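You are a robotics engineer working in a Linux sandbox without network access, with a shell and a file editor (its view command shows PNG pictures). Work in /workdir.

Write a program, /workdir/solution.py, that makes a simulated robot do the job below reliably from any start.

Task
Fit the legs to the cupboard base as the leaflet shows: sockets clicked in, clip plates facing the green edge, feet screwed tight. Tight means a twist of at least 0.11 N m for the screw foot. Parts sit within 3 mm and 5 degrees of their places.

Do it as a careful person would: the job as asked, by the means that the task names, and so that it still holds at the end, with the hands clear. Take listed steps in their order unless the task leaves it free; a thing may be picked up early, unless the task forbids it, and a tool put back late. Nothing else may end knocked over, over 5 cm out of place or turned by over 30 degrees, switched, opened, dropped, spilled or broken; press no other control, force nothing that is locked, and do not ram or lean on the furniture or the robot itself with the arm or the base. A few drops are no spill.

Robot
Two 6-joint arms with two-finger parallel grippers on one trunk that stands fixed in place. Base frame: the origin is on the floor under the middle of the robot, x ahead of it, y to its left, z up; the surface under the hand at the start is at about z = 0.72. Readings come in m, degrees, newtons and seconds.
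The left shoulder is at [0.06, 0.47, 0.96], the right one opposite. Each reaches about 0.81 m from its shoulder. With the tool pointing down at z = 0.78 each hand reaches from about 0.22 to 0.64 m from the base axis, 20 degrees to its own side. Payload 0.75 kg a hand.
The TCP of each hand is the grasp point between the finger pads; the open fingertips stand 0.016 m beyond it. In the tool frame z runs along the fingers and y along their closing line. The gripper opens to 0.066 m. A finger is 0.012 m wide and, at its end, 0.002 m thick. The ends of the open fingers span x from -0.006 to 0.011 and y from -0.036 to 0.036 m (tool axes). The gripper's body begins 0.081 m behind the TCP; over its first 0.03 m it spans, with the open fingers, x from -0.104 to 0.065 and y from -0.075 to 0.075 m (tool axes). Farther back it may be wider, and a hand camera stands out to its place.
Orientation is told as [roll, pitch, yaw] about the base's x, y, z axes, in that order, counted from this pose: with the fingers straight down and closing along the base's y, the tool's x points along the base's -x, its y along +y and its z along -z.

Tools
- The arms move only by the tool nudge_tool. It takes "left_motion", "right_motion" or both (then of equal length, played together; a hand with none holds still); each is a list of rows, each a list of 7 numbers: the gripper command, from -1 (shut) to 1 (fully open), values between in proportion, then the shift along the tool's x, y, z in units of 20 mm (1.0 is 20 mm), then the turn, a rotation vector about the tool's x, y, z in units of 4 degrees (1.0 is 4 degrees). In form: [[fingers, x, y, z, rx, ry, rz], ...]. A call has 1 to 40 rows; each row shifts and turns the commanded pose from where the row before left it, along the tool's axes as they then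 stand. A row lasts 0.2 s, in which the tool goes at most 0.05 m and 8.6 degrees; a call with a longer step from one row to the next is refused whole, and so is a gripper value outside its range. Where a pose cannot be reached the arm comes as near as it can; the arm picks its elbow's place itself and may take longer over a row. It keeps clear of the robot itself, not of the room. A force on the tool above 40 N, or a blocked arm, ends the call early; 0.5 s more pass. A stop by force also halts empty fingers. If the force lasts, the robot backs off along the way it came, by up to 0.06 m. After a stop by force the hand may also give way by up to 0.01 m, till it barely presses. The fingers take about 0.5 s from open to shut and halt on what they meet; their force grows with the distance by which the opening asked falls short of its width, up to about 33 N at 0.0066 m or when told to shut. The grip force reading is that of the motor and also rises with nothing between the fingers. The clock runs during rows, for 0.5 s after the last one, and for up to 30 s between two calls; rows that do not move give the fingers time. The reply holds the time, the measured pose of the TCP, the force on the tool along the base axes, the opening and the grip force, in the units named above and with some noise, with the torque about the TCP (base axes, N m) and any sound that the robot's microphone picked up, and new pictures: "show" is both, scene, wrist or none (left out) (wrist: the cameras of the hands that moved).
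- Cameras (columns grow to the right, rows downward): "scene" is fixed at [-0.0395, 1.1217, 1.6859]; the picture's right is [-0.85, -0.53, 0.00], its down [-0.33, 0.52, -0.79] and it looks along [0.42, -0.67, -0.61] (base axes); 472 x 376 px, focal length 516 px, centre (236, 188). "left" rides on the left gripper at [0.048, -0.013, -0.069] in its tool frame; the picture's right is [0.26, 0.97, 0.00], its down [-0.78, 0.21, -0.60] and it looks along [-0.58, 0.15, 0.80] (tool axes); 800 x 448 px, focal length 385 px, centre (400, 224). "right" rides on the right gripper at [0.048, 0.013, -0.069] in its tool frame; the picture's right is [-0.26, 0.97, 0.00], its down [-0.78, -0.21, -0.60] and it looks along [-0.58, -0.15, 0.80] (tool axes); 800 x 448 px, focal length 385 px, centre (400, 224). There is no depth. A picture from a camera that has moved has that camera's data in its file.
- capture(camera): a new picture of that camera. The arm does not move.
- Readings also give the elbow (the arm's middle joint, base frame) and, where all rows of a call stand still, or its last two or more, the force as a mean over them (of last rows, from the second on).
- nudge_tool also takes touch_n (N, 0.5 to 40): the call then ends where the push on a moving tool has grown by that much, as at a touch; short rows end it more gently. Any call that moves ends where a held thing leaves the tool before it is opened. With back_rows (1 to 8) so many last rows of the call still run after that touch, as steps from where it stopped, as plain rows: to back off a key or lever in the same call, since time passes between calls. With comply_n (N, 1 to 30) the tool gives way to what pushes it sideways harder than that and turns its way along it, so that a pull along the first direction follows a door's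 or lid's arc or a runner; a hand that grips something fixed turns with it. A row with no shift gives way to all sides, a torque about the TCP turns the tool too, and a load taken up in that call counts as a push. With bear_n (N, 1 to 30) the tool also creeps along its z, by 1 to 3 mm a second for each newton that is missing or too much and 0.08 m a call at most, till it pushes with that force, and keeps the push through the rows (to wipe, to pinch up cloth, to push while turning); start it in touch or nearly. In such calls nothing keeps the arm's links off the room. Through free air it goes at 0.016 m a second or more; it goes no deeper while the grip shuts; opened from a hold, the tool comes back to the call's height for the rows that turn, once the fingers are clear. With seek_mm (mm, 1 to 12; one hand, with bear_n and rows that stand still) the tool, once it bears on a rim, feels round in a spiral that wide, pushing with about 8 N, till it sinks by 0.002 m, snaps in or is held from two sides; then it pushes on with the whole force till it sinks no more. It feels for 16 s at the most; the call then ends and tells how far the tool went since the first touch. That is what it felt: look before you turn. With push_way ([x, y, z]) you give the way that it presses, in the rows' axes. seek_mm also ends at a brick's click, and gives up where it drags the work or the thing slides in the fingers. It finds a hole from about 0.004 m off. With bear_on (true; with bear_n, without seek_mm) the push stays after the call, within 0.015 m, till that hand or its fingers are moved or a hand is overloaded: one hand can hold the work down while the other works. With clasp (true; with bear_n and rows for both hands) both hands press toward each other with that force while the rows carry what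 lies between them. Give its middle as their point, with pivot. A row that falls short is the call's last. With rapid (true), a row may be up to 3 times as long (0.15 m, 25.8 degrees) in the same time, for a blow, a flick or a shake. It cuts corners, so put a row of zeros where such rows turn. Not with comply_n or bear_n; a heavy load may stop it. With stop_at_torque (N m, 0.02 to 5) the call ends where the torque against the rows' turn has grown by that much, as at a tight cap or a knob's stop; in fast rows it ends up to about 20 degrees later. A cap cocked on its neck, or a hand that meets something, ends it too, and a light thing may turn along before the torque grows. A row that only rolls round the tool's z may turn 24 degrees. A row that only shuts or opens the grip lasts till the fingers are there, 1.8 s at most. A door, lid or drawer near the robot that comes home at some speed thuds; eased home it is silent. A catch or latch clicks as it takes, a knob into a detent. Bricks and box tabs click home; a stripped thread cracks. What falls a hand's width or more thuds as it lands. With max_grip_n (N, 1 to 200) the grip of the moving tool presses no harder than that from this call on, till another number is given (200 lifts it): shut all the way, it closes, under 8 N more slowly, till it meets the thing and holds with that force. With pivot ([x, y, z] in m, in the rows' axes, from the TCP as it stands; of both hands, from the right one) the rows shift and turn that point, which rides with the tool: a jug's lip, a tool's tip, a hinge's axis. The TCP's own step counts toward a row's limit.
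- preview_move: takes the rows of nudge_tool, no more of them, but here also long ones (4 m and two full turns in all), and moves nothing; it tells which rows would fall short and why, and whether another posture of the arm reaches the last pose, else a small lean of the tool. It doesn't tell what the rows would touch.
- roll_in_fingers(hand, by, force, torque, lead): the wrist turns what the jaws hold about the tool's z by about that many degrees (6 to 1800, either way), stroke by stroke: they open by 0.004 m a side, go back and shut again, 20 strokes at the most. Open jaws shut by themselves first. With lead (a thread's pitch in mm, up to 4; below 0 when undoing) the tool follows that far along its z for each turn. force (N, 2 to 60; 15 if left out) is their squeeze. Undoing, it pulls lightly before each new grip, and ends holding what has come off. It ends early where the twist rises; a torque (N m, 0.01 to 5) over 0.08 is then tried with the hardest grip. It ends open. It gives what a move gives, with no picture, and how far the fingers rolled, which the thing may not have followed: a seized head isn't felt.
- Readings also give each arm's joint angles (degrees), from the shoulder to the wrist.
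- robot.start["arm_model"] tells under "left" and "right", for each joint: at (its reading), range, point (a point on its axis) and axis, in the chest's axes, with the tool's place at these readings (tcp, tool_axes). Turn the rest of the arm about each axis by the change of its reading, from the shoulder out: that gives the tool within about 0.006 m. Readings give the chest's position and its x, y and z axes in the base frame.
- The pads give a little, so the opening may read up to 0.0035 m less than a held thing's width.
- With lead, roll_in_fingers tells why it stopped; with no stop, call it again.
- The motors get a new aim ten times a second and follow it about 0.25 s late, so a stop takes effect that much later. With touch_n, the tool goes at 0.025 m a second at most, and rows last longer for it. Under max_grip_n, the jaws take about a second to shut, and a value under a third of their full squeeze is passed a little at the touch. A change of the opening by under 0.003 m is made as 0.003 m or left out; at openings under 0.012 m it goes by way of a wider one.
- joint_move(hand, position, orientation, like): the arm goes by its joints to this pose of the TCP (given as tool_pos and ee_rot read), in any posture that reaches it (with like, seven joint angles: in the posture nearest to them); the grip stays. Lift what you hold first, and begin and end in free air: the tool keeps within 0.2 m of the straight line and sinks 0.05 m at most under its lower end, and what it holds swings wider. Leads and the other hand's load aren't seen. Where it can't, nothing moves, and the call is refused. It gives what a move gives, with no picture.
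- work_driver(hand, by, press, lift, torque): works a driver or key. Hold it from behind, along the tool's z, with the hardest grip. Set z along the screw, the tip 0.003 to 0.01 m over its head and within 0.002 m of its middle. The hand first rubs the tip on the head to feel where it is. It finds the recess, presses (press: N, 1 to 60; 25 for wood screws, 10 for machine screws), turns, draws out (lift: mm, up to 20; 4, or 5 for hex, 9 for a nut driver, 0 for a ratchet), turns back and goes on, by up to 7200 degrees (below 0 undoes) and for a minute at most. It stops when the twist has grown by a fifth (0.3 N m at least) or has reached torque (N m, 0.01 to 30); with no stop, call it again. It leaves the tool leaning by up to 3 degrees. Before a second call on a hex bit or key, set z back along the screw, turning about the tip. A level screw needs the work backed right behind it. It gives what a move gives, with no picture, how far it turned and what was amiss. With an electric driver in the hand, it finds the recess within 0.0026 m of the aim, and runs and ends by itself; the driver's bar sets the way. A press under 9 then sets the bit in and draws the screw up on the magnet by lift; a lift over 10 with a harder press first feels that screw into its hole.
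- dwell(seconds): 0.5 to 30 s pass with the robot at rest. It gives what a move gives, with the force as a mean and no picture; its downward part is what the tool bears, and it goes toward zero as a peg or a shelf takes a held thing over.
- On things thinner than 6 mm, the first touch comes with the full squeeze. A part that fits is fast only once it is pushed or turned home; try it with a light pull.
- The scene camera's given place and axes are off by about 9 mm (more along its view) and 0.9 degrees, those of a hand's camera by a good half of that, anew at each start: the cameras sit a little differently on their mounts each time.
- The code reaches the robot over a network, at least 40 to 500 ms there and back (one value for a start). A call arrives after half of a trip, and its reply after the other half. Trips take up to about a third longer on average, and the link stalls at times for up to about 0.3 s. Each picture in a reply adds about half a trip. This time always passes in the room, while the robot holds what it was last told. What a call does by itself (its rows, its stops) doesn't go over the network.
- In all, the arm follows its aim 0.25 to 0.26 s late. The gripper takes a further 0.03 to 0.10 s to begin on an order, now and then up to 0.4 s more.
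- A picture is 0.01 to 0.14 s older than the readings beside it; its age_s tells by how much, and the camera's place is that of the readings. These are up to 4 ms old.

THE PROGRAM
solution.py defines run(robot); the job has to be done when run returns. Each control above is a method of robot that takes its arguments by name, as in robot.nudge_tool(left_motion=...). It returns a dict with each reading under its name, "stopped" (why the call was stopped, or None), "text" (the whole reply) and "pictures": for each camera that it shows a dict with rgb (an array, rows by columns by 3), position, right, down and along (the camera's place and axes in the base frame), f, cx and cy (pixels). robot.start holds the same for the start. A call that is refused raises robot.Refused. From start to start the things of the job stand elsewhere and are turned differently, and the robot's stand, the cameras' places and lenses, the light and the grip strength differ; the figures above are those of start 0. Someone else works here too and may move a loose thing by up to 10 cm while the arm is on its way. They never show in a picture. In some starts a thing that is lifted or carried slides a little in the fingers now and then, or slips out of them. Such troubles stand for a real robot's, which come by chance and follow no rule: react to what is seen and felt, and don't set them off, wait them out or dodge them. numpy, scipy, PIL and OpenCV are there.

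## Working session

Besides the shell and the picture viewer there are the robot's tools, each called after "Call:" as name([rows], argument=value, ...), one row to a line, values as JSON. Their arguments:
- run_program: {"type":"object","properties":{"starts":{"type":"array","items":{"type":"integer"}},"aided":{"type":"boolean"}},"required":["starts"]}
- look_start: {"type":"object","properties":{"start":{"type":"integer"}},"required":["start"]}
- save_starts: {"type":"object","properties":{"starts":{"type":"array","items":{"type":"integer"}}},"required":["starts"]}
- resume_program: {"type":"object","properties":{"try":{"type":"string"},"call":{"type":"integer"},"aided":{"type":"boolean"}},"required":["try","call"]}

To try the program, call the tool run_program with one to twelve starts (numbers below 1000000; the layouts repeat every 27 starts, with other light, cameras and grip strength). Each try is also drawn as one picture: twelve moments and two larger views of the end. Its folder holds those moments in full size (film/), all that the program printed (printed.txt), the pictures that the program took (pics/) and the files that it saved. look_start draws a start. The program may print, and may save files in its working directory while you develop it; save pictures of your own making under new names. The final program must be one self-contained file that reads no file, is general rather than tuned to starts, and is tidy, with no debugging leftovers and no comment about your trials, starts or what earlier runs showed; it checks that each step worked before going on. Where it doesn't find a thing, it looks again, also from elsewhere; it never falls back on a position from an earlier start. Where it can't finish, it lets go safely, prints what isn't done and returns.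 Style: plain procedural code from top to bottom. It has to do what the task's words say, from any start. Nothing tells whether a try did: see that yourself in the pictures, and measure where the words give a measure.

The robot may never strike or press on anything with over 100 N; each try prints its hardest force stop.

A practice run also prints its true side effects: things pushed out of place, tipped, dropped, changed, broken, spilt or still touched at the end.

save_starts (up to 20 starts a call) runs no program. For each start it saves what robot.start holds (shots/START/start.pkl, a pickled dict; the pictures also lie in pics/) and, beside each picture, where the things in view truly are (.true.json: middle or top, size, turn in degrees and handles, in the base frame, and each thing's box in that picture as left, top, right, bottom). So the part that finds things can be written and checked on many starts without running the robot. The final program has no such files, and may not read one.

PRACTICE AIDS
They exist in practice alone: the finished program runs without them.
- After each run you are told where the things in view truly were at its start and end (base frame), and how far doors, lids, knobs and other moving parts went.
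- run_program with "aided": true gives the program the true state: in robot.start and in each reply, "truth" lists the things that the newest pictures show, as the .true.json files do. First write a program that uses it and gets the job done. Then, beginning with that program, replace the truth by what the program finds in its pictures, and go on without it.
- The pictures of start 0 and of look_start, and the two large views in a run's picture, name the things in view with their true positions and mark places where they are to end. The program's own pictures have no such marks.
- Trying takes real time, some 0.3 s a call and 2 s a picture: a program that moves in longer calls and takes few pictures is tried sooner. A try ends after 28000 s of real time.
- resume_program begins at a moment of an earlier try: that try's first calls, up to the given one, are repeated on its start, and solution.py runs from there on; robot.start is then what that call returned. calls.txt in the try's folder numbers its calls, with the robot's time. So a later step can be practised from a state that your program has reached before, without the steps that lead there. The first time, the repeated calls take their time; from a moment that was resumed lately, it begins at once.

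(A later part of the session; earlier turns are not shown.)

```bash
cd /workdir; ls; ls src dev; wc -l src/*.py; cat src/a_math.py src/b_shapes.py
```

```text
dev
pics
runs
shots
solution.py
src
start0
dev:
cache
cal.pkl
dv.py
e1.py
e2.py
e3.py
e4.py
e5.py
exp.py
geo0.py
lib0.py
lib1.py
m2.py
mont.py
plot.py
pp.sh
t1.py
t10.py
t11.py
t12.py
t13.py
t14.py
t2.py
t20.py
t21.py
t22.py
t23.py
t24.py
t25.py
t26.py
t27.py
t28.py
t29.py
t3.py
t30.py
t4.py
t5.py
t6.py
t7.py
t8.py
t9.py

src:
a_math.py
b_shapes.py
c_see.py
d_move.py
e_calib.py
f_parts.py
g_plan.py
  149 src/a_math.py
   78 src/b_shapes.py
  154 src/c_see.py
  154 src/d_move.py
  200 src/e_calib.py
  205 src/f_parts.py
  184 src/g_plan.py
 1124 total
"""Fit four legs to a cupboard base: sockets, tubes, plinth clips and screw feet, in the leaflet's order.

All places are told in the panel's frame: x from the green edge to the back, y to the left, z up from the floor.
Poses are 4 x 4 matrices, lengths are in metres and angles in radians.
"""
from functools import partial
from itertools import product

import cv2
import numpy as np
from scipy.spatial.transform import Rotation

cv2.setNumThreads(1)
MM = 0.001
DEG = np.pi / 180
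HANDS = ("left", "right")
OTHER = {"left": "right", "right": "left"}
SIDE = {"left": 1, "right": -1}
WORK_AHEAD = 0.52


# ---------------------------------------------------------------- poses

def pose(rotation=None, place=(0, 0, 0)):
    T = np.eye(4)
    if rotation is not None:
        T[:3, :3] = rotation
    T[:3, 3] = place
    return T


def shift(x=0.0, y=0.0, z=0.0):
    return pose(None, (x, y, z))


def turn_z(angle):
    c, s = np.cos(angle), np.sin(angle)
    return np.array([[c, -s, 0, 0], [s, c, 0, 0], [0, 0, 1, 0], [0, 0, 0, 1.0]])


def turn_y(angle):
    c, s = np.cos(angle), np.sin(angle)
    return np.array([[c, 0, s, 0], [0, 1, 0, 0], [-s, 0, c, 0], [0, 0, 0, 1.0]])


def inverse(T):
    return pose(T[:3, :3].T, -T[:3, 3] @ T[:3, :3])


def moved(T, points):
    return np.asarray(points) @ T[:3, :3].T + T[:3, 3]


def from_step(step):
    """The pose of a shift and a rotation vector."""
    return pose(cv2.Rodrigues(np.array(step[3:6], float))[0], step[:3])


def to_step(T):
    return np.r_[T[:3, 3], Rotation.from_matrix(T[:3, :3]).as_rotvec()]


def length(vector):
    return float(np.linalg.norm(vector))


def wrapped(angle):
    return (angle + np.pi) % (2 * np.pi) - np.pi


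def heading(vector):
    return float(np.arctan2(vector[1], vector[0]))


def lean(T):
    """How far the z axis of a pose is from upright."""
    return float(np.arccos(np.clip(T[2, 2], -1, 1)))


def between(A, B, share):
    return A @ from_step(to_step(inverse(A) @ B) * share)


# ---------------------------------------------------------------- the arms' geometry

UPPER_ARM = np.array([0.05955, 0.0, 0.3])
FOREARM = 0.3
WRIST_TO_TCP = 0.1997
SHOULDERS = {"left": np.array([0.06, 0.47, 0.96]), "right": np.array([0.06, -0.47, 0.96])}
FINGERS_DOWN = turn_y(np.pi)


def forward(q):
    """The tool's pose, seen from the shoulder."""
    return (turn_z(q[0]) @ turn_y(q[1]) @ shift(*UPPER_ARM) @ turn_y(q[2]) @ shift(z=FOREARM)
            @ turn_z(q[3]) @ turn_y(q[4]) @ turn_z(q[5]) @ shift(z=WRIST_TO_TCP))


def backward(T):
    """The joint angles for a tool pose seen from the shoulder; the elbow is straight where it is too far."""
    wrist = T[:3, 3] - T[:3, 2] * WRIST_TO_TCP
    upper, bent = length(UPPER_ARM), np.arctan2(UPPER_ARM[0], UPPER_ARM[2])
    elbow = np.arccos(np.clip((wrist @ wrist - upper ** 2 - FOREARM ** 2) / (2 * upper * FOREARM), -1, 1))
    waist = heading(wrist)
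    shoulder = (np.arctan2(np.hypot(wrist[0], wrist[1]), wrist[2]) - bent
                - np.arctan2(FOREARM * np.sin(elbow), upper + FOREARM * np.cos(elbow)))
    rest = (turn_z(waist) @ turn_y(shoulder + elbow + bent)).T[:3, :3] @ T[:3, :3]
    return np.array([waist, shoulder, elbow + bent, np.arctan2(rest[1, 2], rest[0, 2]),
                     np.arccos(np.clip(rest[2, 2], -1, 1)), np.arctan2(rest[2, 1], -rest[2, 0])])


def weight_on(q):
    """About what torque the arm's own weight puts on each joint."""
    pitch = q[1] + q[2]
    wrist = 0.8 * (np.sin(pitch) * np.cos(q[4]) + np.cos(pitch) * np.sin(q[4]) * np.cos(q[3]))
    elbow = 3.75 * np.sin(pitch) + wrist
    return np.array([0, 6.2 * np.sin(q[1] + 0.2) + elbow, elbow, 0, wrist, 0])


def aimed(toward, tilt):
    """Fingers that lean from straight down by tilt toward a heading, and close along a level line."""
    return turn_z(toward) @ turn_y(-tilt) @ FINGERS_DOWN


def read_joints(reply, hand):
    rotation = Rotation.from_euler("xyz", reply[hand + "_ee_rot"], degrees=True).as_matrix()
    return backward(pose(rotation, np.array(reply[hand + "_tool_pos"]) - SHOULDERS[hand]) @ FINGERS_DOWN)


def picture_pose(picture):
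    u, _, v = np.linalg.svd(np.array([picture["right"], picture["down"], picture["along"]], float).T)
    return pose(u @ v, picture["position"])


# An arm's model: six joint offsets, the shoulder's place, the camera's shift and turn, and the sag of three joints.

def true_tool(model, q):
    sag = np.array([0, model[15], model[16], 0, model[17], 0])
    return shift(*model[6:9]) @ forward(q + model[:6] + sag * weight_on(q))


def true_camera(model, mount, q):
    return true_tool(model, q) @ mount @ from_step(model[9:15])


def joints_for(model, tool):
    q = backward(shift(*-model[6:9]) @ tool) - model[:6]
    return q - np.array([0, model[15], model[16], 0, model[17], 0]) * weight_on(q)


# ---------------------------------------------------------------- the kit's shapes

def ring(radius, z, count=40, centre=(0, 0)):
    angles = np.arange(count) * 2 * np.pi / count
    return np.c_[centre[0] + radius * np.cos(angles), centre[1] + radius * np.sin(angles), np.full(count, z)]


def drum(radius, low, high):
    return np.vstack([ring(radius, low), ring(radius, high)])


def block(xs, ys, zs):
    return np.array([(x, y, z) for x in xs for y in ys for z in zs], float)


TABLE_Z, BOARD_Z, PANEL_Z = 0.72, 0.738, 0.756
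PANEL_FACE = np.array([(-0.132, -0.132, PANEL_Z), (0.14, -0.132, PANEL_Z), (0.14, 0.132, PANEL_Z), (-0.132, 0.132, PANEL_Z)])
HOLES = [np.array([x, y, PANEL_Z]) for x in (0.096, -0.096) for y in (-0.088, 0.088)]
HOLE_RIMS = [ring(0.0078, PANEL_Z, 24, hole)[::-1] for hole in HOLES]

# The board, the panel in its jig, and the two holders: their spans along x and y, and their tops.
LEVELS = [((-0.165, 0.165), (-0.37, 0.37), BOARD_Z), ((-0.152, 0.152), (-0.144, 0.144), 0.748),
          ((-0.14, 0.14), (-0.132, 0.132), PANEL_Z), ((0, 0.137), (0.178, 0.317), 0.75), ((0, 0.137), (-0.317, -0.178), 0.764)]

# Each part's frame has its origin at its lower end and z along its axis; a clip's plate lies toward its x.
COUNTS = {"socket": 4, "tube": 4, "clip": 2, "foot": 4}
DRUMS = {"socket": [(0.0072, 0, 0.01), (0.029, 0.01, 0.014), (0.02, 0.014, 0.042)],
         "tube": [(0.016, 0, 0.085)],
         "foot": [(0.011, 0, 0.024), (0.0182, 0.024, 0.04), (0.025, 0.04, 0.0455)]}
# The ways in which the round parts can rest: leaning by so many degrees, and sunk so deep into a hole.
STANDING = [("socket", 0, 0.01), ("socket", 0, 0), ("tube", 0, 0), ("foot", 0, 0.024), ("foot", 0, 0)]
FALLEN = [("socket", 25, 0), ("socket", 108, 0), ("socket", 180, 0), ("tube", 90, 0), ("foot", 71, 0), ("foot", 180, 0)]
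CLIP_ANGLES = np.linspace(-149, 149, 21) * DEG
CLIP_RING = [np.array([(r * np.cos(a), r * np.sin(a), z) for r in (0.0165, 0.02) for a in pair for z in (0, 0.018)])
             for pair in zip(CLIP_ANGLES[::2], CLIP_ANGLES[2::2])]
CLIP_PLATE = block((0.0265, 0.0302), (-0.022, 0.022), (0, 0.026))
PIECES = {kind: [drum(*one) for one in drums] for kind, drums in DRUMS.items()}
PIECES["clip"] = CLIP_RING + [block((0.018, 0.0265), (-0.0075, 0.0075), (0, 0.018)), CLIP_PLATE]
MIDDLES = {"socket": (0, 0, 0.021), "tube": (0, 0, 0.0425), "clip": (0, 0, 0.009), "foot": (0, 0, 0.023)}


def arc(radius, z):
    return np.c_[radius * np.cos(CLIP_ANGLES), radius * np.sin(CLIP_ANGLES), np.full(len(CLIP_ANGLES), z)]


def ground_under(points):
    heights = np.full(points.shape[:-1], TABLE_Z)
    for (x0, x1), (y0, y1), top in LEVELS:
        heights[(points[..., 0] > x0) & (points[..., 0] < x1) & (points[..., 1] > y0) & (points[..., 1] < y1)] = top
    return heights


def lowest(kind, T):
    return min(moved(T, piece)[:, 2].min() for piece in PIECES[kind])


def middle(part):
    return moved(part["pose"], MIDDLES[part["kind"]])


def outside_by(kind, points):
    """How far points in a round part's frame lie outside it."""
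    out = np.hypot(points[:, 0], points[:, 1])
    return np.min([np.maximum(out - radius, np.maximum(low - points[:, 2], points[:, 2] - high))
                   for radius, low, high in DRUMS[kind]], axis=0)


def finger_blades(opening):
    blade = np.vstack([block((-0.0014, 0.0086), (0, 0.0016), (0.0172,)), block((-0.018, 0.018), (0.0045, 0.0223), (-0.03,))])
    return [(blade + (0, opening / 2, 0)) * (1, side, 1) for side in (-1, 1)]


def finger_pieces(opening):
    blade = np.vstack([block((-0.0014, 0.0086), (0, 0.0016), (0.0172,)), block((-0.03, 0.025), (0.007, 0.037), (-0.063,))])
    knuckle = drum(0.013, 0.005, 0.027)[::2, [0, 2, 1]] + (0.0145, 0, -0.0455)
    root = block((-0.03, 0.024), (0.006, 0.03), (-0.08, -0.05))
    return [(piece + (0, opening / 2, 0)) * (1, side, 1) for side in (-1, 1) for piece in (blade, knuckle, root)]
```

```bash
cd /workdir; cat src/c_see.py src/d_move.py
```

```text
# ---------------------------------------------------------------- fitting outlines to pictures

def new_view(picture, camera):
    rgb = np.asarray(picture["rgb"])
    smooth = cv2.GaussianBlur(rgb.astype(np.float32), (0, 0), 0.8)
    return {"rgb": smooth, "grey": smooth.mean(axis=2), "blue": np.ascontiguousarray(smooth[..., 2]),
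            "camera": camera, "f": picture["f"], "centre": np.array([picture["cx"], picture["cy"]]) - 0.5,
            "hidden": np.zeros(rgb.shape[:2], np.uint8)}


def pixels(view, points):
    """Pixels of points that are given in the camera's frame."""
    return view["centre"] + view["f"] * points[..., :2] / np.maximum(points[..., 2:], 0.004)


def sample(image, at):
    at = np.asarray(at, np.float32)
    flat = at.reshape(-1, 2)
    flat = np.vstack([flat, np.zeros((-len(flat) % 256 or 256, 2), np.float32)]).reshape(-1, 256, 2)
    values = cv2.remap(image, flat, None, cv2.INTER_LINEAR, borderMode=cv2.BORDER_REPLICATE)
    return values.reshape((-1,) + image.shape[2:])[:at.size // 2].reshape(at.shape[:-1] + image.shape[2:])


def inside(view, at, margin=4):
    rows, columns = view["grey"].shape
    return ((at[..., 0] > margin) & (at[..., 0] < columns - 1 - margin)
            & (at[..., 1] > margin) & (at[..., 1] < rows - 1 - margin))


def paint(view, T, pieces, mask=None):
    """The pixels that the convex pieces of a thing at T cover."""
    mask = np.zeros_like(view["hidden"]) if mask is None else mask
    seen = inverse(view["camera"]) @ T
    for piece in pieces:
        points = moved(seen, piece)
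        if points[:, 2].max() > 0.01:
            corners = cv2.convexHull(np.round(pixels(view, points) * 4).astype(np.int32))
            cv2.fillConvexPoly(mask, corners, 255, shift=2)
    return mask


def widened(mask, by):
    return cv2.dilate(mask, cv2.getStructuringElement(cv2.MORPH_ELLIPSE, (2 * by + 1,) * 2))


def grid_pixels(view, xs, ys, z):
    """The pixels of a level grid of points, and which of these are in sight."""
    here = moved(inverse(view["camera"]), np.stack(np.broadcast_arrays(xs[:, None], ys[None, :], z), axis=-1))
    at = pixels(view, here)
    return at, inside(view, at) & (here[..., 2] > 0.05) & (sample(view["hidden"], at) == 0)


def along_edges(view, seen, starts, ends):
    """Points along edges a few pixels apart, with the picture's direction to the right of each edge."""
    a, b = moved(seen, starts), moved(seen, ends)
    spans = np.linalg.norm(pixels(view, b) - pixels(view, a), axis=1)
    reached = np.cumsum(np.clip(spans, 0, 900))
    marks = np.arange(1.5, reached[-1], 3.0)
    edge = np.searchsorted(reached, marks)
    share = ((reached[edge] - marks) / np.clip(spans[edge], 1e-6, 900))[:, None]
    points = ends[edge] + share * (starts[edge] - ends[edge])
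    here = moved(seen, points)
    run = pixels(view, here + 0.01 * (b - a)[edge]) - pixels(view, here)
    run /= np.linalg.norm(run, axis=1, keepdims=True) + 1e-12
    ahead = here[:, 2] > 0.015
    return points[ahead], np.c_[-run[:, 1], run[:, 0]][ahead]


def silhouette(view, T, pieces):
    """Points on the outline of a thing, with the outward direction in the picture."""
    seen = inverse(view["camera"]) @ T
    starts, ends = [], []
    for piece in pieces:
        hull = cv2.convexHull(pixels(view, moved(seen, piece)).astype(np.float32), clockwise=True, returnPoints=False)[:, 0]
        starts.append(piece[hull])
        ends.append(piece[np.roll(hull, -1)])
    points, outward = along_edges(view, seen, np.vstack(starts), np.vstack(ends))
    free = sample(paint(view, T, pieces), pixels(view, moved(seen, points)) + 2.0 * outward) < 100
    return points[free], outward[free]


def loop_edges(view, T, loop):
    """Points along a loop that runs anticlockwise round a face, with the direction away from that face."""
    return along_edges(view, inverse(view["camera"]) @ T, loop, np.roll(loop, -1, axis=0))


def find_edges(image, at, outward, sense, reach):
    """Search across each point for an edge; sense 1 is bright outside, -1 dark outside, 0 either."""
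    steps = np.arange(-reach - 3, reach + 3.1, 0.5)
    values = sample(image, at[:, None] + steps[None, :, None] * outward[:, None])
    rise = values[:, 3:] - values[:, :-3]
    rise = np.where(sense[:, None] == 0, np.abs(rise), rise * sense[:, None])
    middle = steps[3:] - 0.75
    best = 2 + np.argmax((rise * np.exp(-0.5 * (middle / (reach + 1.0)) ** 2))[:, 2:-2], axis=1)
    index = np.arange(len(at))
    a, b, c = rise[index, best - 1], rise[index, best], rise[index, best + 1]
    offset = middle[best] + 0.5 * np.clip(0.5 * (a - c) / np.minimum(a - 2 * b + c, -1e-6), -1, 1)
    return offset, np.where((b >= a) & (b >= c), b, 0)


def fit(views, A, B, outline, spread, reaches, channel="grey"):
    """Move a thing at A @ B by a small step between the two, till its outline lies on the pictures' edges.

    outline(view, T) gives points, their outward directions and the sense of each edge; spread is the step's
    covariance beforehand. Returned are the pose, the step, what the pictures alone say of it, and how many
    outline points were in sight and on an edge.
    """
    step, prior = np.zeros(6), np.linalg.inv(spread)
    known, told, on_edge, in_sight = np.zeros((6, 6)), np.zeros(6), 0, 0
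    for reach in reaches:
        slopes, offsets, in_sight = [], [], 0
        frame = A @ from_step(step)
        for view in views:
            points, outward, sense = outline(view, frame @ B)
            seen = inverse(view["camera"]) @ frame
            local = moved(B, points)
            here = moved(seen, local)
            at = pixels(view, here)
            keep = inside(view, at) & (sample(view["hidden"], at) == 0)
            if not keep.any():
                continue
            in_sight += int(keep.sum())
            offset, strength = find_edges(view[channel], at[keep], outward[keep], sense[keep], reach)
            good = (strength > 4) & (sample(view["hidden"], at[keep] + offset[:, None] * outward[keep]) == 0)
            here, normal, local = here[keep][good], outward[keep][good], local[keep][good]
            pull = np.c_[normal, -(normal * here[:, :2]).sum(axis=1) / here[:, 2]] * view["f"] / here[:, 2:]
            pull = pull @ seen[:3, :3]
            slopes.append(np.c_[pull, np.cross(local, pull)])
            offsets.append(offset[good])
        if not slopes:
            break
        J, r = np.vstack(slopes), np.concatenate(offsets)
        change = np.zeros(6)
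        for scale in np.array([1.0, 0.6, 0.35, 0.2, 0.2]) * (reach + 1.0):
            weights = 1 / (1 + ((r - J @ change) / scale) ** 2) ** 2 / max(1.5, 0.6 * reach) ** 2
            known, told = J.T @ (J * weights[:, None]), J.T @ (weights * r)
            change = np.linalg.solve(known + prior, told - prior @ step)
        on_edge = int((np.abs(r - J @ change) < max(1.0, reach - 1.0)).sum())
        told = told + known @ step
        step = to_step(from_step(step) @ from_step(change))
    return {"pose": A @ from_step(step) @ B, "step": step, "known": known, "told": told,
            "on_edge": on_edge, "in_sight": in_sight, "share": on_edge / max(in_sight, 1)}


def spread_of(shifts, turns):
    return np.diag(np.r_[np.ones(3) * shifts, np.ones(3) * turns] ** 2)


def panel_outline(view, T):
    edges = [loop_edges(view, T, PANEL_FACE)] + [loop_edges(view, T, hole) for hole in HOLE_RIMS]
    points, outward = (np.vstack(column) for column in zip(*edges))
    return points, outward, -np.ones(len(points))


# ---------------------------------------------------------------- moving the arms

FULL_OPENING = 0.066
JOINT_LOW = np.array([-165, -92, 23, -165, 12, -168]) * DEG
JOINT_HIGH = np.array([165, 66, 165, 165, 120, 168]) * DEG
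STIFFNESS = np.array([80.0, 195.0, 240.0, 20.0, 70.0, 20.0])
SHOULDER_DOWN = np.array([0, 1.0, 0, 0, 0, 0])
LONGEST_REACH = 0.6035
TRAVEL_Z = 0.91
PAD = np.array([0.003, 0, 0.007])


def within_limits(q):
    return bool(((q > JOINT_LOW) & (q < JOINT_HIGH)).all())


def new_arm(start, hand):
    q = read_joints(start, hand)
    return {"hand": hand, "q": q, "aim": q.copy(), "grip": 1.0, "opening": FULL_OPENING,
            "play": np.zeros((6, 2)), "play_doubt": np.tile(np.diag([0.5, 0.15]) ** 2, (6, 1, 1)),
            "mount": inverse(shift(*SHOULDERS[hand]) @ forward(q)) @ picture_pose(start["pictures"][hand]),
            "model": np.r_[np.zeros(6), SHOULDERS[hand], np.zeros(9)], "sightings": [], "held": None, "parked": False}


def tool_of(arm):
    return true_tool(arm["model"], arm["q"])


def resting_error(arm, q, way):
    """How far friction and weight leave each joint from its aim, after moving it in the given directions."""
    load = weight_on(q)
    middle = np.array([0, 0.24 * load[1] - 0.9, -0.13 * load[2], 0.2, 0.3 + 0.6 * load[4], 0])
    half = np.array([0.15, 0.14 * abs(load[1]), 0.55, 0.2, 0.35, 0.25])
    return (middle + arm["play"][:, 0] - way * (half + arm["play"][:, 1])) * DEG


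def learn_play(arm, way, missed):
    """Update the middle and the half width of each joint's play from how far a gentle move has missed."""
    for joint in np.flatnonzero(np.abs(way) > 0.9):
        effect = np.array([1, -np.sign(way[joint])])
        doubt = arm["play_doubt"][joint] + np.diag([0.12, 0.04]) ** 2
        gain = doubt @ effect / (effect @ doubt @ effect + 0.18 ** 2)
        arm["play"][joint] = np.clip(arm["play"][joint] + gain * np.clip(missed[joint] / DEG, -1.2, 1.2), -1.5, 1.5)
        arm["play_doubt"][joint] = doubt - np.outer(gain, effect @ doubt)


def note_reply(job, reply):
    job["reply"] = reply
    for hand in HANDS:
        job[hand]["q"] = read_joints(reply, hand)
        job[hand]["opening"] = reply[hand + "_grip_width"]


def row_steps(q_from, q_to, stride):
    """Joint angles on the straight way between two postures, a row apart."""
    marks = [forward(q_from + (q_to - q_from) * share) for share in np.linspace(0, 1, 5)]
    steps = np.array([to_step(inverse(A) @ B) for A, B in zip(marks, marks[1:])])
    need = max(np.linalg.norm(steps[:, :3], axis=1).max() / stride, np.linalg.norm(steps[:, 3:], axis=1).max() / (7 * DEG))
    count = max(1, int(np.ceil(4 * need)))
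    return [q_from + (q_to - q_from) * (i + 1) / count for i in range(count)]


def rows_for(aims, grips):
    poses = [forward(q) for q in aims]
    return [[float(grip), *(to_step(inverse(A) @ B) / np.repeat([0.02, 4 * DEG], 3)).tolist()]
            for A, B, grip in zip(poses, poses[1:], grips)]


def send(job, arm, rows, **options):
    arm["parked"] = False
    note_reply(job, job["robot"].nudge_tool(**{arm["hand"] + "_motion": rows}, **options))
    return job["reply"]


def drive(job, arm, aims, **options):
    """Send the motors through a list of aims; False if they were stopped on the way."""
    aims = [arm["aim"]] + aims
    rows = rows_for(aims, [arm["grip"]] * len(aims))
    for first in range(0, len(rows), 40):
        reply = send(job, arm, rows[first:first + 40], **(options if first + 40 >= len(rows) else {}))
        arm["aim"] = aims[min(first + 40, len(rows))]
        if reply["stopped"] or "out of reach" in reply["text"]:
            arm["aim"] = arm["q"].copy()
            return False
    return True


def push_offsets(q, point, force):
    """How far past its place each joint must aim for a point on the tool to push straight down."""
    height = moved(forward(q), point)[2]
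    rise = np.array([moved(forward(q + 1e-5 * unit), point)[2] - height for unit in np.eye(6)]) / 1e-5
    return -force * rise / STIFFNESS


def aims_along(arm, path, stride, aim, error, force=0.0):
    """Aims that take the joints through a list of postures, each past its place by what friction will keep back."""
    aims, before, way = [aim], arm["q"], np.zeros(6)
    for goal in path:
        for q in row_steps(before, goal, stride):
            way = np.clip((q - before) / (0.08 * DEG), -1, 1)
            error = error + np.abs(way) * (resting_error(arm, q, np.sign(way)) - error)
            aims += row_steps(aims[-1], q - error + (push_offsets(q, PAD, force) if force else 0), 0.045)
            before = q
    return aims[1:], way


def follow(job, arm, path, stride=0.03, learn=False, **options):
    """Take the joints through a list of postures. A gentle move in free air may be used to learn their play."""
    aims, way = aims_along(arm, path, stride, arm["aim"], arm["q"] - arm["aim"])
    if not drive(job, arm, aims + aims[-1:] * ("show" in options), **options):
        return False
    if learn:
        learn_play(arm, way, arm["q"] - path[-1])
    return True


def in_reach(arm, tool):
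    """The posture for a tool pose, drawn in toward the shoulder where that is too far out."""
    wrist = moved(tool, (0, 0, -WRIST_TO_TCP)) - arm["model"][6:9]
    over = max(0.0, 1 - np.sqrt(LONGEST_REACH ** 2 - wrist[2] ** 2) / length(wrist[:2]))
    return joints_for(arm["model"], shift(*(-over * wrist[:2])) @ tool)


def straight(arm, tool, start=None):
    """Postures that take the tool along a straight line."""
    start = tool_of(arm) if start is None else start
    count = 1 + int(length(tool[:3, 3] - start[:3, 3]) / 0.02)
    return [in_reach(arm, between(start, tool, (i + 1) / count)) for i in range(count)]


def set_fingers(job, arm, opening, **options):
    arm["grip"] = float(np.clip(2 * opening / FULL_OPENING - 1, -1, 1))
    return drive(job, arm, [arm["aim"]], **options)


def settle(job, arm, tool, point=PAD, within=1.0 * MM, tries=4):
    """In free air, correct the joints till a point that rides with the tool stands at its place."""
    for left in range(tries, -1, -1):
        miss = moved(tool_of(arm), point) - moved(tool, point)
        if length(miss[:2]) < within and abs(miss[2]) < within + 1.5 * MM:
            return True
        if not left or not follow(job, arm, [in_reach(arm, tool)], stride=0.008, learn=length(miss) < 0.008):
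            return False


def pressing_aim(arm, q, point, force):
    """The aim with which a point on the tool presses down: the shoulder gives, the other joints stay put."""
    return q - resting_error(arm, q, SHOULDER_DOWN if force else np.zeros(6)) + push_offsets(q, point, force)


def ease(job, arm):
    """Take the load off the joints without moving them."""
    return drive(job, arm, row_steps(arm["aim"], pressing_aim(arm, arm["q"], PAD, 0), 0.012))
```

```bash
cd /workdir; cat src/e_calib.py src/f_parts.py
```

```text
# ---------------------------------------------------------------- learning where the arms truly are

MODEL_SPREAD = np.r_[np.full(6, 0.06), 0.03, 0.03, 0.002, 0.004, 0.004, 0.009, np.full(3, 0.007), np.full(3, 0.001)]


def camera_slopes(arm, q):
    """How the camera's pose changes with each figure of the arm's model."""
    back = inverse(true_camera(arm["model"], arm["mount"], q))
    changes = [back @ true_camera(arm["model"] + 1e-5 * unit, arm["mount"], q) for unit in np.eye(18)]
    return np.array([[T[0, 3], T[1, 3], T[2, 3], T[2, 1], T[0, 2], T[1, 0]] for T in changes]).T / 1e-5


def refit_model(arm, afresh=False):
    """Fit the arm's model to all camera poses that the panel has shown, and to the fingers' place in the picture."""
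    for _ in range(5 if afresh else 2):
        known = np.diag(MODEL_SPREAD ** -2)
        told = known @ (arm["guess"] - arm["model"])
        if "fingers" in arm:
            known[9:15, 9:15] += arm["fingers"]["known"]
            told[9:15] += arm["fingers"]["known"] @ (arm["fingers"]["step"] - arm["model"][9:15])
        for sighting in arm["sightings"]:
            if afresh or "slopes" not in sighting:
                sighting["slopes"] = camera_slopes(arm, sighting["q"])
            miss = to_step(inverse(true_camera(arm["model"], arm["mount"], sighting["q"])) @ sighting["camera"])
            sighting["misfit"] = miss @ sighting["known"] @ miss
            weight = sighting["known"] / (1 if afresh else 1 + sighting["misfit"] / 20)
            known += sighting["slopes"].T @ weight @ sighting["slopes"]
            told += sighting["slopes"].T @ weight @ miss
        arm["doubt"] = np.linalg.inv(known)
        arm["model"] = arm["model"] + arm["doubt"] @ told


def blurred(known, spread):
    """What is still known after an unknown step of the given spread."""
    return np.linalg.inv(np.linalg.inv(known + np.eye(6)) + spread)


def sight_panel(view, outline, spread, reaches):
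    """The camera's pose as the panel's edges show it."""
    found = fit([view], view["camera"], inverse(view["camera"]), outline, spread, reaches)
    found["camera"] = view["camera"] @ from_step(-np.linalg.solve(found["known"] + np.linalg.inv(spread) / 100, found["told"]))
    found["likely"] = inverse(found["pose"]) @ view["camera"]
    return found


def add_sighting(arm, q, found):
    arm["sightings"].append({"q": q, "camera": found["camera"], "known": blurred(found["known"], spread_of(0.3 * MM, 0.04 * DEG))})


def finger_outline(view, T):
    points, outward = silhouette(view, T, finger_blades(view["opening"]))
    tips = points[:, 2] > -0.018
    return points[tips], outward[tips], np.ones(tips.sum())


def sight_fingers(arm, views):
    """The camera's place on its mount, from the fingers' outline: they alone stay dark in all pictures."""
    usual = np.percentile([view["grey"] for view in views], 65, axis=0).astype(np.float32)
    tries = []
    for x, y, z in product((-4, 4), (-4, 4), (-16, -8, 0, 8, 16)):
        camera = arm["mount"] @ shift(x * MM, y * MM, z * MM)
        view = dict(views[0], grey=usual, camera=camera, hidden=np.zeros(usual.shape, np.uint8))
        found = fit([view], camera, inverse(camera), finger_outline, spread_of(6 * MM, 0.5 * DEG), (20, 10, 5, 2))
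        tries.append((found["share"], inverse(found["pose"]) @ camera))
    camera = max(tries, key=lambda one: one[0])[1]
    found = fit([dict(view, camera=camera)], camera, inverse(camera), finger_outline, spread_of(6 * MM, 0.5 * DEG), (3, 2, 2))
    if found["share"] > 0.4:
        arm["fingers"] = {"step": to_step(inverse(arm["mount"]) @ inverse(found["pose"]) @ camera),
                          "known": blurred(found["known"], spread_of(0.3 * MM, 0.15 * DEG))}
        arm["model"][9:12] = arm["fingers"]["step"][:3]
    return found


def renew(arm, view):
    """Give a view the camera's pose as the arm's model now has it, and mark what the fingers hide."""
    view["camera"] = true_camera(arm["model"], arm["mount"], view["q"])
    fingers = paint(view, true_tool(arm["model"], view["q"]), finger_pieces(view["opening"]))
    view["hidden"] = widened(fingers, 4 if "fingers" in arm else 20)


def calibrate(arm, views):
    """Fit the arm's model to pictures of the panel; True if they agree with it."""
    arm["guess"] = arm["model"].copy()
    sight_fingers(arm, views)
    for reaches in ((24, 16, 10, 6, 3, 2), (6, 3, 2, 2)):
        first_pass = not arm["sightings"]
        arm["sightings"] = []
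        for view in views:
            renew(arm, view)
            turns = (-4 * DEG, 0, 4 * DEG) if first_pass and len(arm["sightings"]) < 3 else (0,)
            tries = [sight_panel(dict(view, camera=view["camera"] @ from_step([0, 0, 0, a, b, 0])), panel_outline,
                                 spread_of(0.01, 0.05), reaches)
                     for a in turns for b in turns]
            found = max(tries, key=lambda one: one["on_edge"])
            if found["on_edge"] > 120:
                add_sighting(arm, view["q"], found)
                if first_pass:
                    refit_model(arm, afresh=True)
        refit_model(arm, afresh=True)
        refit_model(arm)
    for view in views:
        renew(arm, view)
    return sum(sighting["misfit"] < 30 for sighting in arm["sightings"]) >= 4


def view_from(job, arm):
    """The hand camera's picture of the last reply, with what the fingers hide marked."""
    view = new_view(job["reply"]["pictures"][arm["hand"]], true_camera(arm["model"], arm["mount"], arm["q"]))
    view.update(q=arm["q"], opening=arm["opening"], hand=arm["hand"])
    renew(arm, view)
    return view


def look_posture(arm, point, distance, turn, tilt):
    """The posture within reach that looks at a point from about the wished distance, side and tilt."""
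    toward = heading(np.asarray(point) - arm["model"][6:9])
    for less, more in sorted(product((0, 0.3, 0.6, 1), np.arange(0, 50, 5) * DEG), key=lambda pair: 0.3 * pair[0] + pair[1]):
        tool = aimed(toward + turn * (1 - less), tilt + more)
        camera = tool @ arm["mount"]
        tool[:3, 3] = point - camera[:3, 2] * distance - camera[:3, 3]
        tool[2, 3] = max(tool[2, 3], TRAVEL_Z + 0.04 * np.sin(max(tilt + more, 0)))
        q = joints_for(arm["model"], tool)
        if within_limits(q):
            return q
    return None


def look(job, arm, point, distance, turn, tilt):
    """Views of a point: one, or none where the arm cannot get there."""
    q = look_posture(arm, np.asarray(point, float), distance, turn * DEG * SIDE[arm["hand"]], tilt * DEG)
    if q is None or not travel(job, arm, q, show="wrist"):
        return []
    return [view_from(job, arm)]


def park(job, arm):
    if not arm["parked"]:
        travel(job, arm, backward(shift(0.2, 0, 0.03) @ FINGERS_DOWN))
        arm["parked"] = True


def spot_panel(view):
    """The rough pose of the white panel in a picture: a bright, even square with darker surroundings."""
    cell = 0.006
    xs, ys = np.arange(-0.3, 0.3, cell), np.arange(-0.45, 0.45, cell)
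    at, seen = grid_pixels(view, xs, ys, PANEL_Z)
    white = sample(view["blue"], at) * seen
    best, place = 35, None
    u, v = np.meshgrid(*[np.arange(-36, 37) * cell] * 2, indexing="ij")
    for yaw in np.arange(-40, 41, 8) * DEG:
        out = np.maximum(np.abs(u * np.cos(yaw) + v * np.sin(yaw)), np.abs(v * np.cos(yaw) - u * np.sin(yaw)))
        means = []
        for area in (out < 0.125, (out > 0.14) & (out < 0.165)):
            total, squares, share = (cv2.filter2D(layer.astype(np.float32), -1, area / area.sum(), borderType=cv2.BORDER_CONSTANT)
                                     for layer in (white, white ** 2, seen))
            mean = total / np.maximum(share, 0.5)
            means.append((mean, np.sqrt(np.abs(squares / np.maximum(share, 0.5) - mean ** 2)), share))
        score = (means[0][0] - means[0][1] - means[1][0]) * (means[1][2] > 0.45)
        i, j = np.unravel_index(score.argmax(), score.shape)
        if score[i, j] > best:
            best, place = score[i, j], shift(xs[i], ys[j]) @ turn_z(yaw)
    return place


def colour_along(views, x):
    """The middle colour of a line across the panel."""
    line = np.c_[np.full(21, x), np.linspace(-0.1, 0.1, 21), np.full(21, PANEL_Z)]
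    colours = [(1.0, 1.0, 1.0)]
    for view in views:
        at = pixels(view, moved(inverse(view["camera"]), line))
        colours += list(sample(view["rgb"], at[inside(view, at) & (sample(view["hidden"], at) == 0)]))
    return np.median(colours, axis=0)


def green_edge_in_front(views):
    red, green, blue = colour_along(views, -0.137) / colour_along(views, -0.05)
    return green > red and green > 1.15 * blue


PANEL_LOOKS = [((-0.03, 0), 0.35, 0, 5), ((0, 0), 0.3, 35, 20), ((-0.02, 0), 0.32, -30, 12), ((0.03, 0), 0.32, 10, 35),
               ((-0.03, 0), 0.25, -15, 20), ((-0.1, 0), 0.36, 0, -5), ((-0.03, 0), 0.21, 20, 30)]


def find_panel(job, arm):
    """Find the panel with this arm's camera, and learn from it how the arm truly stands; returns the pictures."""
    for across, turn in ((0, 0), (0.2, -20), (-0.2, 20), (0, 30), (0, -30)):
        arm["model"] = np.r_[np.zeros(6), SHOULDERS[arm["hand"]] - (WORK_AHEAD, 0, 0), np.zeros(9)]
        arm["sightings"] = []
        views = look(job, arm, (-0.03, across, PANEL_Z), 0.42, turn, 8)
        place = spot_panel(views[0]) if views else None
        if place is None:
            continue
        arm["model"][6:9] = moved(inverse(place), arm["model"][6:9])
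        arm["model"][0] -= heading(place[:3, 0])
        for point, distance, side, tilt in PANEL_LOOKS:
            views += look(job, arm, (*point, PANEL_Z), distance, side, tilt)
        if calibrate(arm, views) and green_edge_in_front(views):
            return views
    return []


# ---------------------------------------------------------------- finding the parts

CELL = 0.003
RIM = 20
GRID = [np.arange(-0.33, 0.2, CELL), np.arange(-0.48, 0.48, CELL), np.arange(TABLE_Z, 0.85, CELL)]


def darkness(view):
    """1 where a pixel is as dark as the black parts, 0 where it is as light as the board."""
    if "dark" not in view:
        value = cv2.medianBlur(view["rgb"].max(axis=2), 5)
        usual = np.clip(np.median(value[view["hidden"] == 0]), 130, 185)
        view["dark"] = np.clip((0.68 - value / usual) / 0.16, 0, 1).astype(np.float32)
    return view["dark"]


def sweep(views):
    """Two volumes: the share of views in which a cell is dark, by its height over the ground under it,
    and how a cell stands out as a thin light line, by its height over the table."""
    xs, ys, zs = GRID
    sums = np.zeros((len(zs), len(xs), len(ys), 3), np.float32)
    for view in views:
        seen = (view["hidden"] == 0).astype(np.float32)
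        layers = cv2.merge([seen, darkness(view) * seen, view["blue"] * seen])
        lens = np.array([[view["f"], 0, view["centre"][0]], [0, view["f"], view["centre"][1]], [0, 0, 1]])
        for k, z in enumerate(zs):
            H = lens @ inverse(view["camera"])[:3] @ np.array([[0, CELL, xs[0]], [CELL, 0, ys[0]], [0, 0, z], [0, 0, 1]])
            depth = (H[2, 0] * np.arange(len(ys)) + H[2, 1] * np.arange(len(xs))[:, None] + H[2, 2]).astype(np.float32)
            weight = np.clip((0.62 - depth) / 0.3, 0, 1) * (depth > 0.05)
            sums[k] += cv2.warpPerspective(layers, H, depth.shape[::-1], flags=cv2.INTER_LINEAR | cv2.WARP_INVERSE_MAP) * weight[..., None]
    count = np.maximum(sums[..., 0], 1.2)
    blue = sums[..., 2] / count
    lines = np.array([cv2.morphologyEx(layer, cv2.MORPH_TOPHAT, np.ones((3, 3))) for layer in blue])
    ground = np.round((ground_under(block(xs, ys, (0,))) - TABLE_Z) / CELL).astype(int).reshape(len(xs), len(ys))
    dark = np.take_along_axis(sums[..., 1] / count, np.minimum(np.arange(32)[:, None, None] + ground, len(zs) - 1), axis=0)
    return [np.pad(volume, ((0, 0), (RIM, RIM), (RIM, RIM))) for volume in (dark, np.minimum(lines, 20) / 20)]


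def gathered(volume, points, levels):
    """The volume's mean over a set of points, for the points set down on each cell of the given levels."""
    total = np.zeros((len(levels), volume.shape[1] - 2 * RIM, volume.shape[2] - 2 * RIM), np.float32)
    for i, j, k in np.round(points / CELL).astype(int):
        total += volume[np.clip(levels + k, 0, len(volume) - 1), RIM + i:RIM + i + total.shape[1], RIM + j:RIM + j + total.shape[2]]
    return total / len(points)


def peaks(scored, levels, least, count):
    """The best poses, well apart, among pairs of a turned pose and its scores at each place."""
    best, which, turns = -np.inf, 0, []
    for T, scores in scored:
        which = np.where(scores > best, len(turns), which)
        best = np.maximum(best, scores)
        turns.append(T)
    found = []
    while len(found) < count and best.max() > least:
        k, i, j = np.unravel_index(best.argmax(), best.shape)
        found.append(shift(GRID[0][i], GRID[1][j], GRID[2][levels[k]]) @ turns[which[k, i, j]])
        best[:, max(i - 7, 0):i + 8, max(j - 7, 0):j + 8] = -1
    return found


def round_guesses(dark, kind, slant, sunk):
    """Where a black part may rest, leaning by slant: its inside is dark in all views, its surroundings are not."""
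    points = block(*[np.arange(-0.036, 0.037, 0.006)] * 2, np.arange(sunk + 0.003, 0.1, 0.005))
    out = outside_by(kind, points)
    body, shell = points[out < -0.002], points[(out > 0.004) & (out < 0.009)]
    body, shell = (some[np.linspace(0, len(some) - 1, 50).astype(int)] for some in (body, shell))
    level, scored = np.zeros(1, int), []
    for yaw in np.arange(0, 180 if kind == "tube" else 360, 15) * DEG if slant % 180 else (0,):
        T = turn_z(yaw) @ turn_y(slant * DEG) @ shift(*np.negative(MIDDLES[kind]))
        T[2, 3] -= lowest(kind, T) + sunk
        around = moved(T, shell)
        scored.append((T, 2 * gathered(dark, moved(T, body), level) - 1 - gathered(dark, around[around[:, 2] > 0.006], level)))
    return [shift(z=ground_under(moved(T, MIDDLES[kind])) - TABLE_Z) @ T for T in peaks(scored, level, 0.05, 18)]


def clip_guesses(lines, slant):
    """Where a clip may rest: the top faces of its ring and its plate show as thin light lines."""
    tops = np.vstack([arc(0.0183, 0.018), block((0.0283,), np.linspace(-0.02, 0.02, 9), (0.026,))]) - (0, 0, 0.018)
    gaps = np.array([(0, 0, 0), (0.009, 0, 0), (-0.009, 0, 0), (0, 0.009, 0), (0, -0.009, 0), (-0.019, 0, 0)])
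    levels = np.arange(5, 20)
    turns = [turn_z(toward) @ turn_y(slant * DEG) @ turn_z(yaw - toward)
             for toward in (np.arange(0, 360, 45) * DEG if slant else (0,)) for yaw in np.arange(0, 360, 20) * DEG]
    scored = ((T @ shift(z=-0.018), gathered(lines, moved(T, tops), levels) - 0.5 * gathered(lines, moved(T, gaps), levels)) for T in turns)
    return peaks(scored, levels, 0.3, 4)


def round_outline(kind, view, T):
    points, outward = silhouette(view, T, PIECES[kind])
    placed = moved(T, points)
    shown = placed[:, 2] > ground_under(placed) + 0.002
    return points[shown], outward[shown], np.ones(shown.sum())


def clip_outline(view, T):
    """The edges of a clip's light top faces."""
    ring_top = np.vstack([arc(0.02, 0.018), arc(0.0165, 0.018)[::-1]])
    points, outward = loop_edges(view, T, ring_top)
    shown = (points[:, 0] < 0.018) | (np.abs(points[:, 1]) > 0.0085)
    if (inverse(T) @ view["camera"])[0, 3] > 0.0265:
        shown &= sample(widened(paint(view, T, [CLIP_PLATE]), 2), pixels(view, moved(inverse(view["camera"]) @ T, points))) == 0
    plate, plate_outward = loop_edges(view, T, CLIP_PLATE[[1, 5, 7, 3]])
    points, outward = np.vstack([points[shown], plate]), np.vstack([outward[shown], plate_outward])
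    return points, outward, -np.ones(len(points))


def hiding(view, parts):
    """The view with the given parts left out of account."""
    mask = np.zeros_like(view["hidden"])
    for part in parts:
        paint(view, part["pose"], PIECES[part["kind"]], mask)
    return dict(view, hidden=view["hidden"] | widened(mask, 3))


def sight(job, arm, view):
    """Let what a view shows of the panel improve the arm's model."""
    renew(arm, view)
    slopes = camera_slopes(arm, view["q"])
    spread = 4 * slopes @ arm["doubt"] @ slopes.T + spread_of(1 * MM, 0.2 * DEG)
    found = sight_panel(hiding(view, job["parts"]), panel_outline, spread, (8, 4, 2, 2))
    if found["on_edge"] > 60 and found["share"] > 0.6:
        add_sighting(arm, view["q"], found)
        refit_model(arm)
        renew(arm, view)
    return view


def views_of(views, point, most=8):
    """The nearest views that show a point."""
    near = []
    for view in views:
        here = moved(inverse(view["camera"]), point)
        at = pixels(view, here)[None]
        if here[2] > 0.03 and inside(view, at, 15)[0] and sample(view["hidden"], at)[0] == 0:
            near.append((length(here), view))
    return [view for _, view in sorted(near, key=lambda pair: pair[0])[:most]]


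def fit_part(views, kind, T, spread, reaches):
    """Fit a part's outline to the views. Its "worth" is high where the outline lies on edges and nothing gainsays it."""
    frame = shift(*moved(T, MIDDLES[kind]))
    outline = clip_outline if kind == "clip" else partial(round_outline, kind)
    found = fit(views, frame, inverse(frame) @ T, outline, spread, reaches, "blue" if kind == "clip" else "grey")
    found["worth"] = found["share"] * min(1, found["in_sight"] / 60)
    if kind != "clip":
        light = 0
        for view in views:
            points, outward, _ = outline(view, found["pose"])
            at = pixels(view, moved(inverse(view["camera"]) @ found["pose"], points)) - 3 * outward
            light += (inside(view, at) & (sample(view["hidden"], at) == 0) & (sample(darkness(view), at) < 0.3)).sum()
        found["worth"] -= light / max(found["in_sight"], 1)
    return found


def ringed_end_up(views, T):
    """A tube's pose with z toward the end that bears the light rings."""
    marks = []
    for view in views:
        eye = (inverse(T) @ view["camera"])[:2, 3]
        line = block(*(eye / length(eye) * 0.016)[:, None], np.arange(-3, 89) * MM)
        grey = sample(view["grey"], pixels(view, moved(inverse(view["camera"]) @ T, line)))
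        ends = np.array([grey[:24], grey[::-1][:24]])
        floor = np.maximum(np.minimum.accumulate(ends, axis=1), np.minimum.accumulate(ends[:, ::-1], axis=1)[:, ::-1])
        marks.append((ends - floor).max(axis=1))
    low_end, high_end = np.median(marks, axis=0)
    return (T @ shift(z=0.085) @ turn_y(np.pi) if low_end > high_end + 8 else T), np.median(marks, axis=0)


def clashes(kind, T, parts):
    here = moved(T, MIDDLES[kind])
    return any(length((here - middle(part))[:2]) < 0.028 for part in parts)


def missing(job, kind):
    return COUNTS[kind] - sum(part["kind"] == kind for part in job["parts"])


def detect(job, views):
    """Add to the known parts those that the views show; standing ones are sought first."""
    dark, lines = sweep(views)
    for rests, slants, spread, least in ((STANDING, (0,), spread_of((6 * MM, 6 * MM, 2 * MM), (1 * DEG, 1 * DEG, 8 * DEG)), 0.72),
                                         (STANDING + FALLEN, (0, 20, 38), spread_of(6 * MM, 8 * DEG), 0.45)):
        guesses = []
        if any(missing(job, kind) for kind in DRUMS):
            guesses += [(rest[0], T) for rest in rests for T in round_guesses(dark, *rest)]
        if missing(job, "clip"):
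            guesses += [("clip", T) for slant in slants for T in clip_guesses(lines, slant)]
        tried = []
        for kind, T in guesses:
            near = views_of(views, moved(T, MIDDLES[kind]))
            if len(near) >= 2 and not clashes(kind, T, job["parts"]):
                near = [hiding(view, job["parts"]) for view in near]
                found = fit_part(near, kind, T, spread, (9, 5, 3))
                if found["worth"] > 0.3:
                    tried.append((fit_part(near, kind, found["pose"], spread, (5, 3, 3)), kind, near))
        taken = list(job["parts"])
        for found, kind, near in sorted(tried, key=lambda one: -one[0]["worth"]):
            T = ringed_end_up(near, found["pose"])[0] if kind == "tube" else found["pose"]
            accept = found["worth"] > least and not clashes(kind, T, taken)
            NOTE(least > .5, kind, T, found, accept and missing(job, kind), near)
            if accept:
                taken.append({"kind": kind, "pose": T, "leg": None})
                job["parts"] += taken[-1:] if missing(job, kind) else []
```

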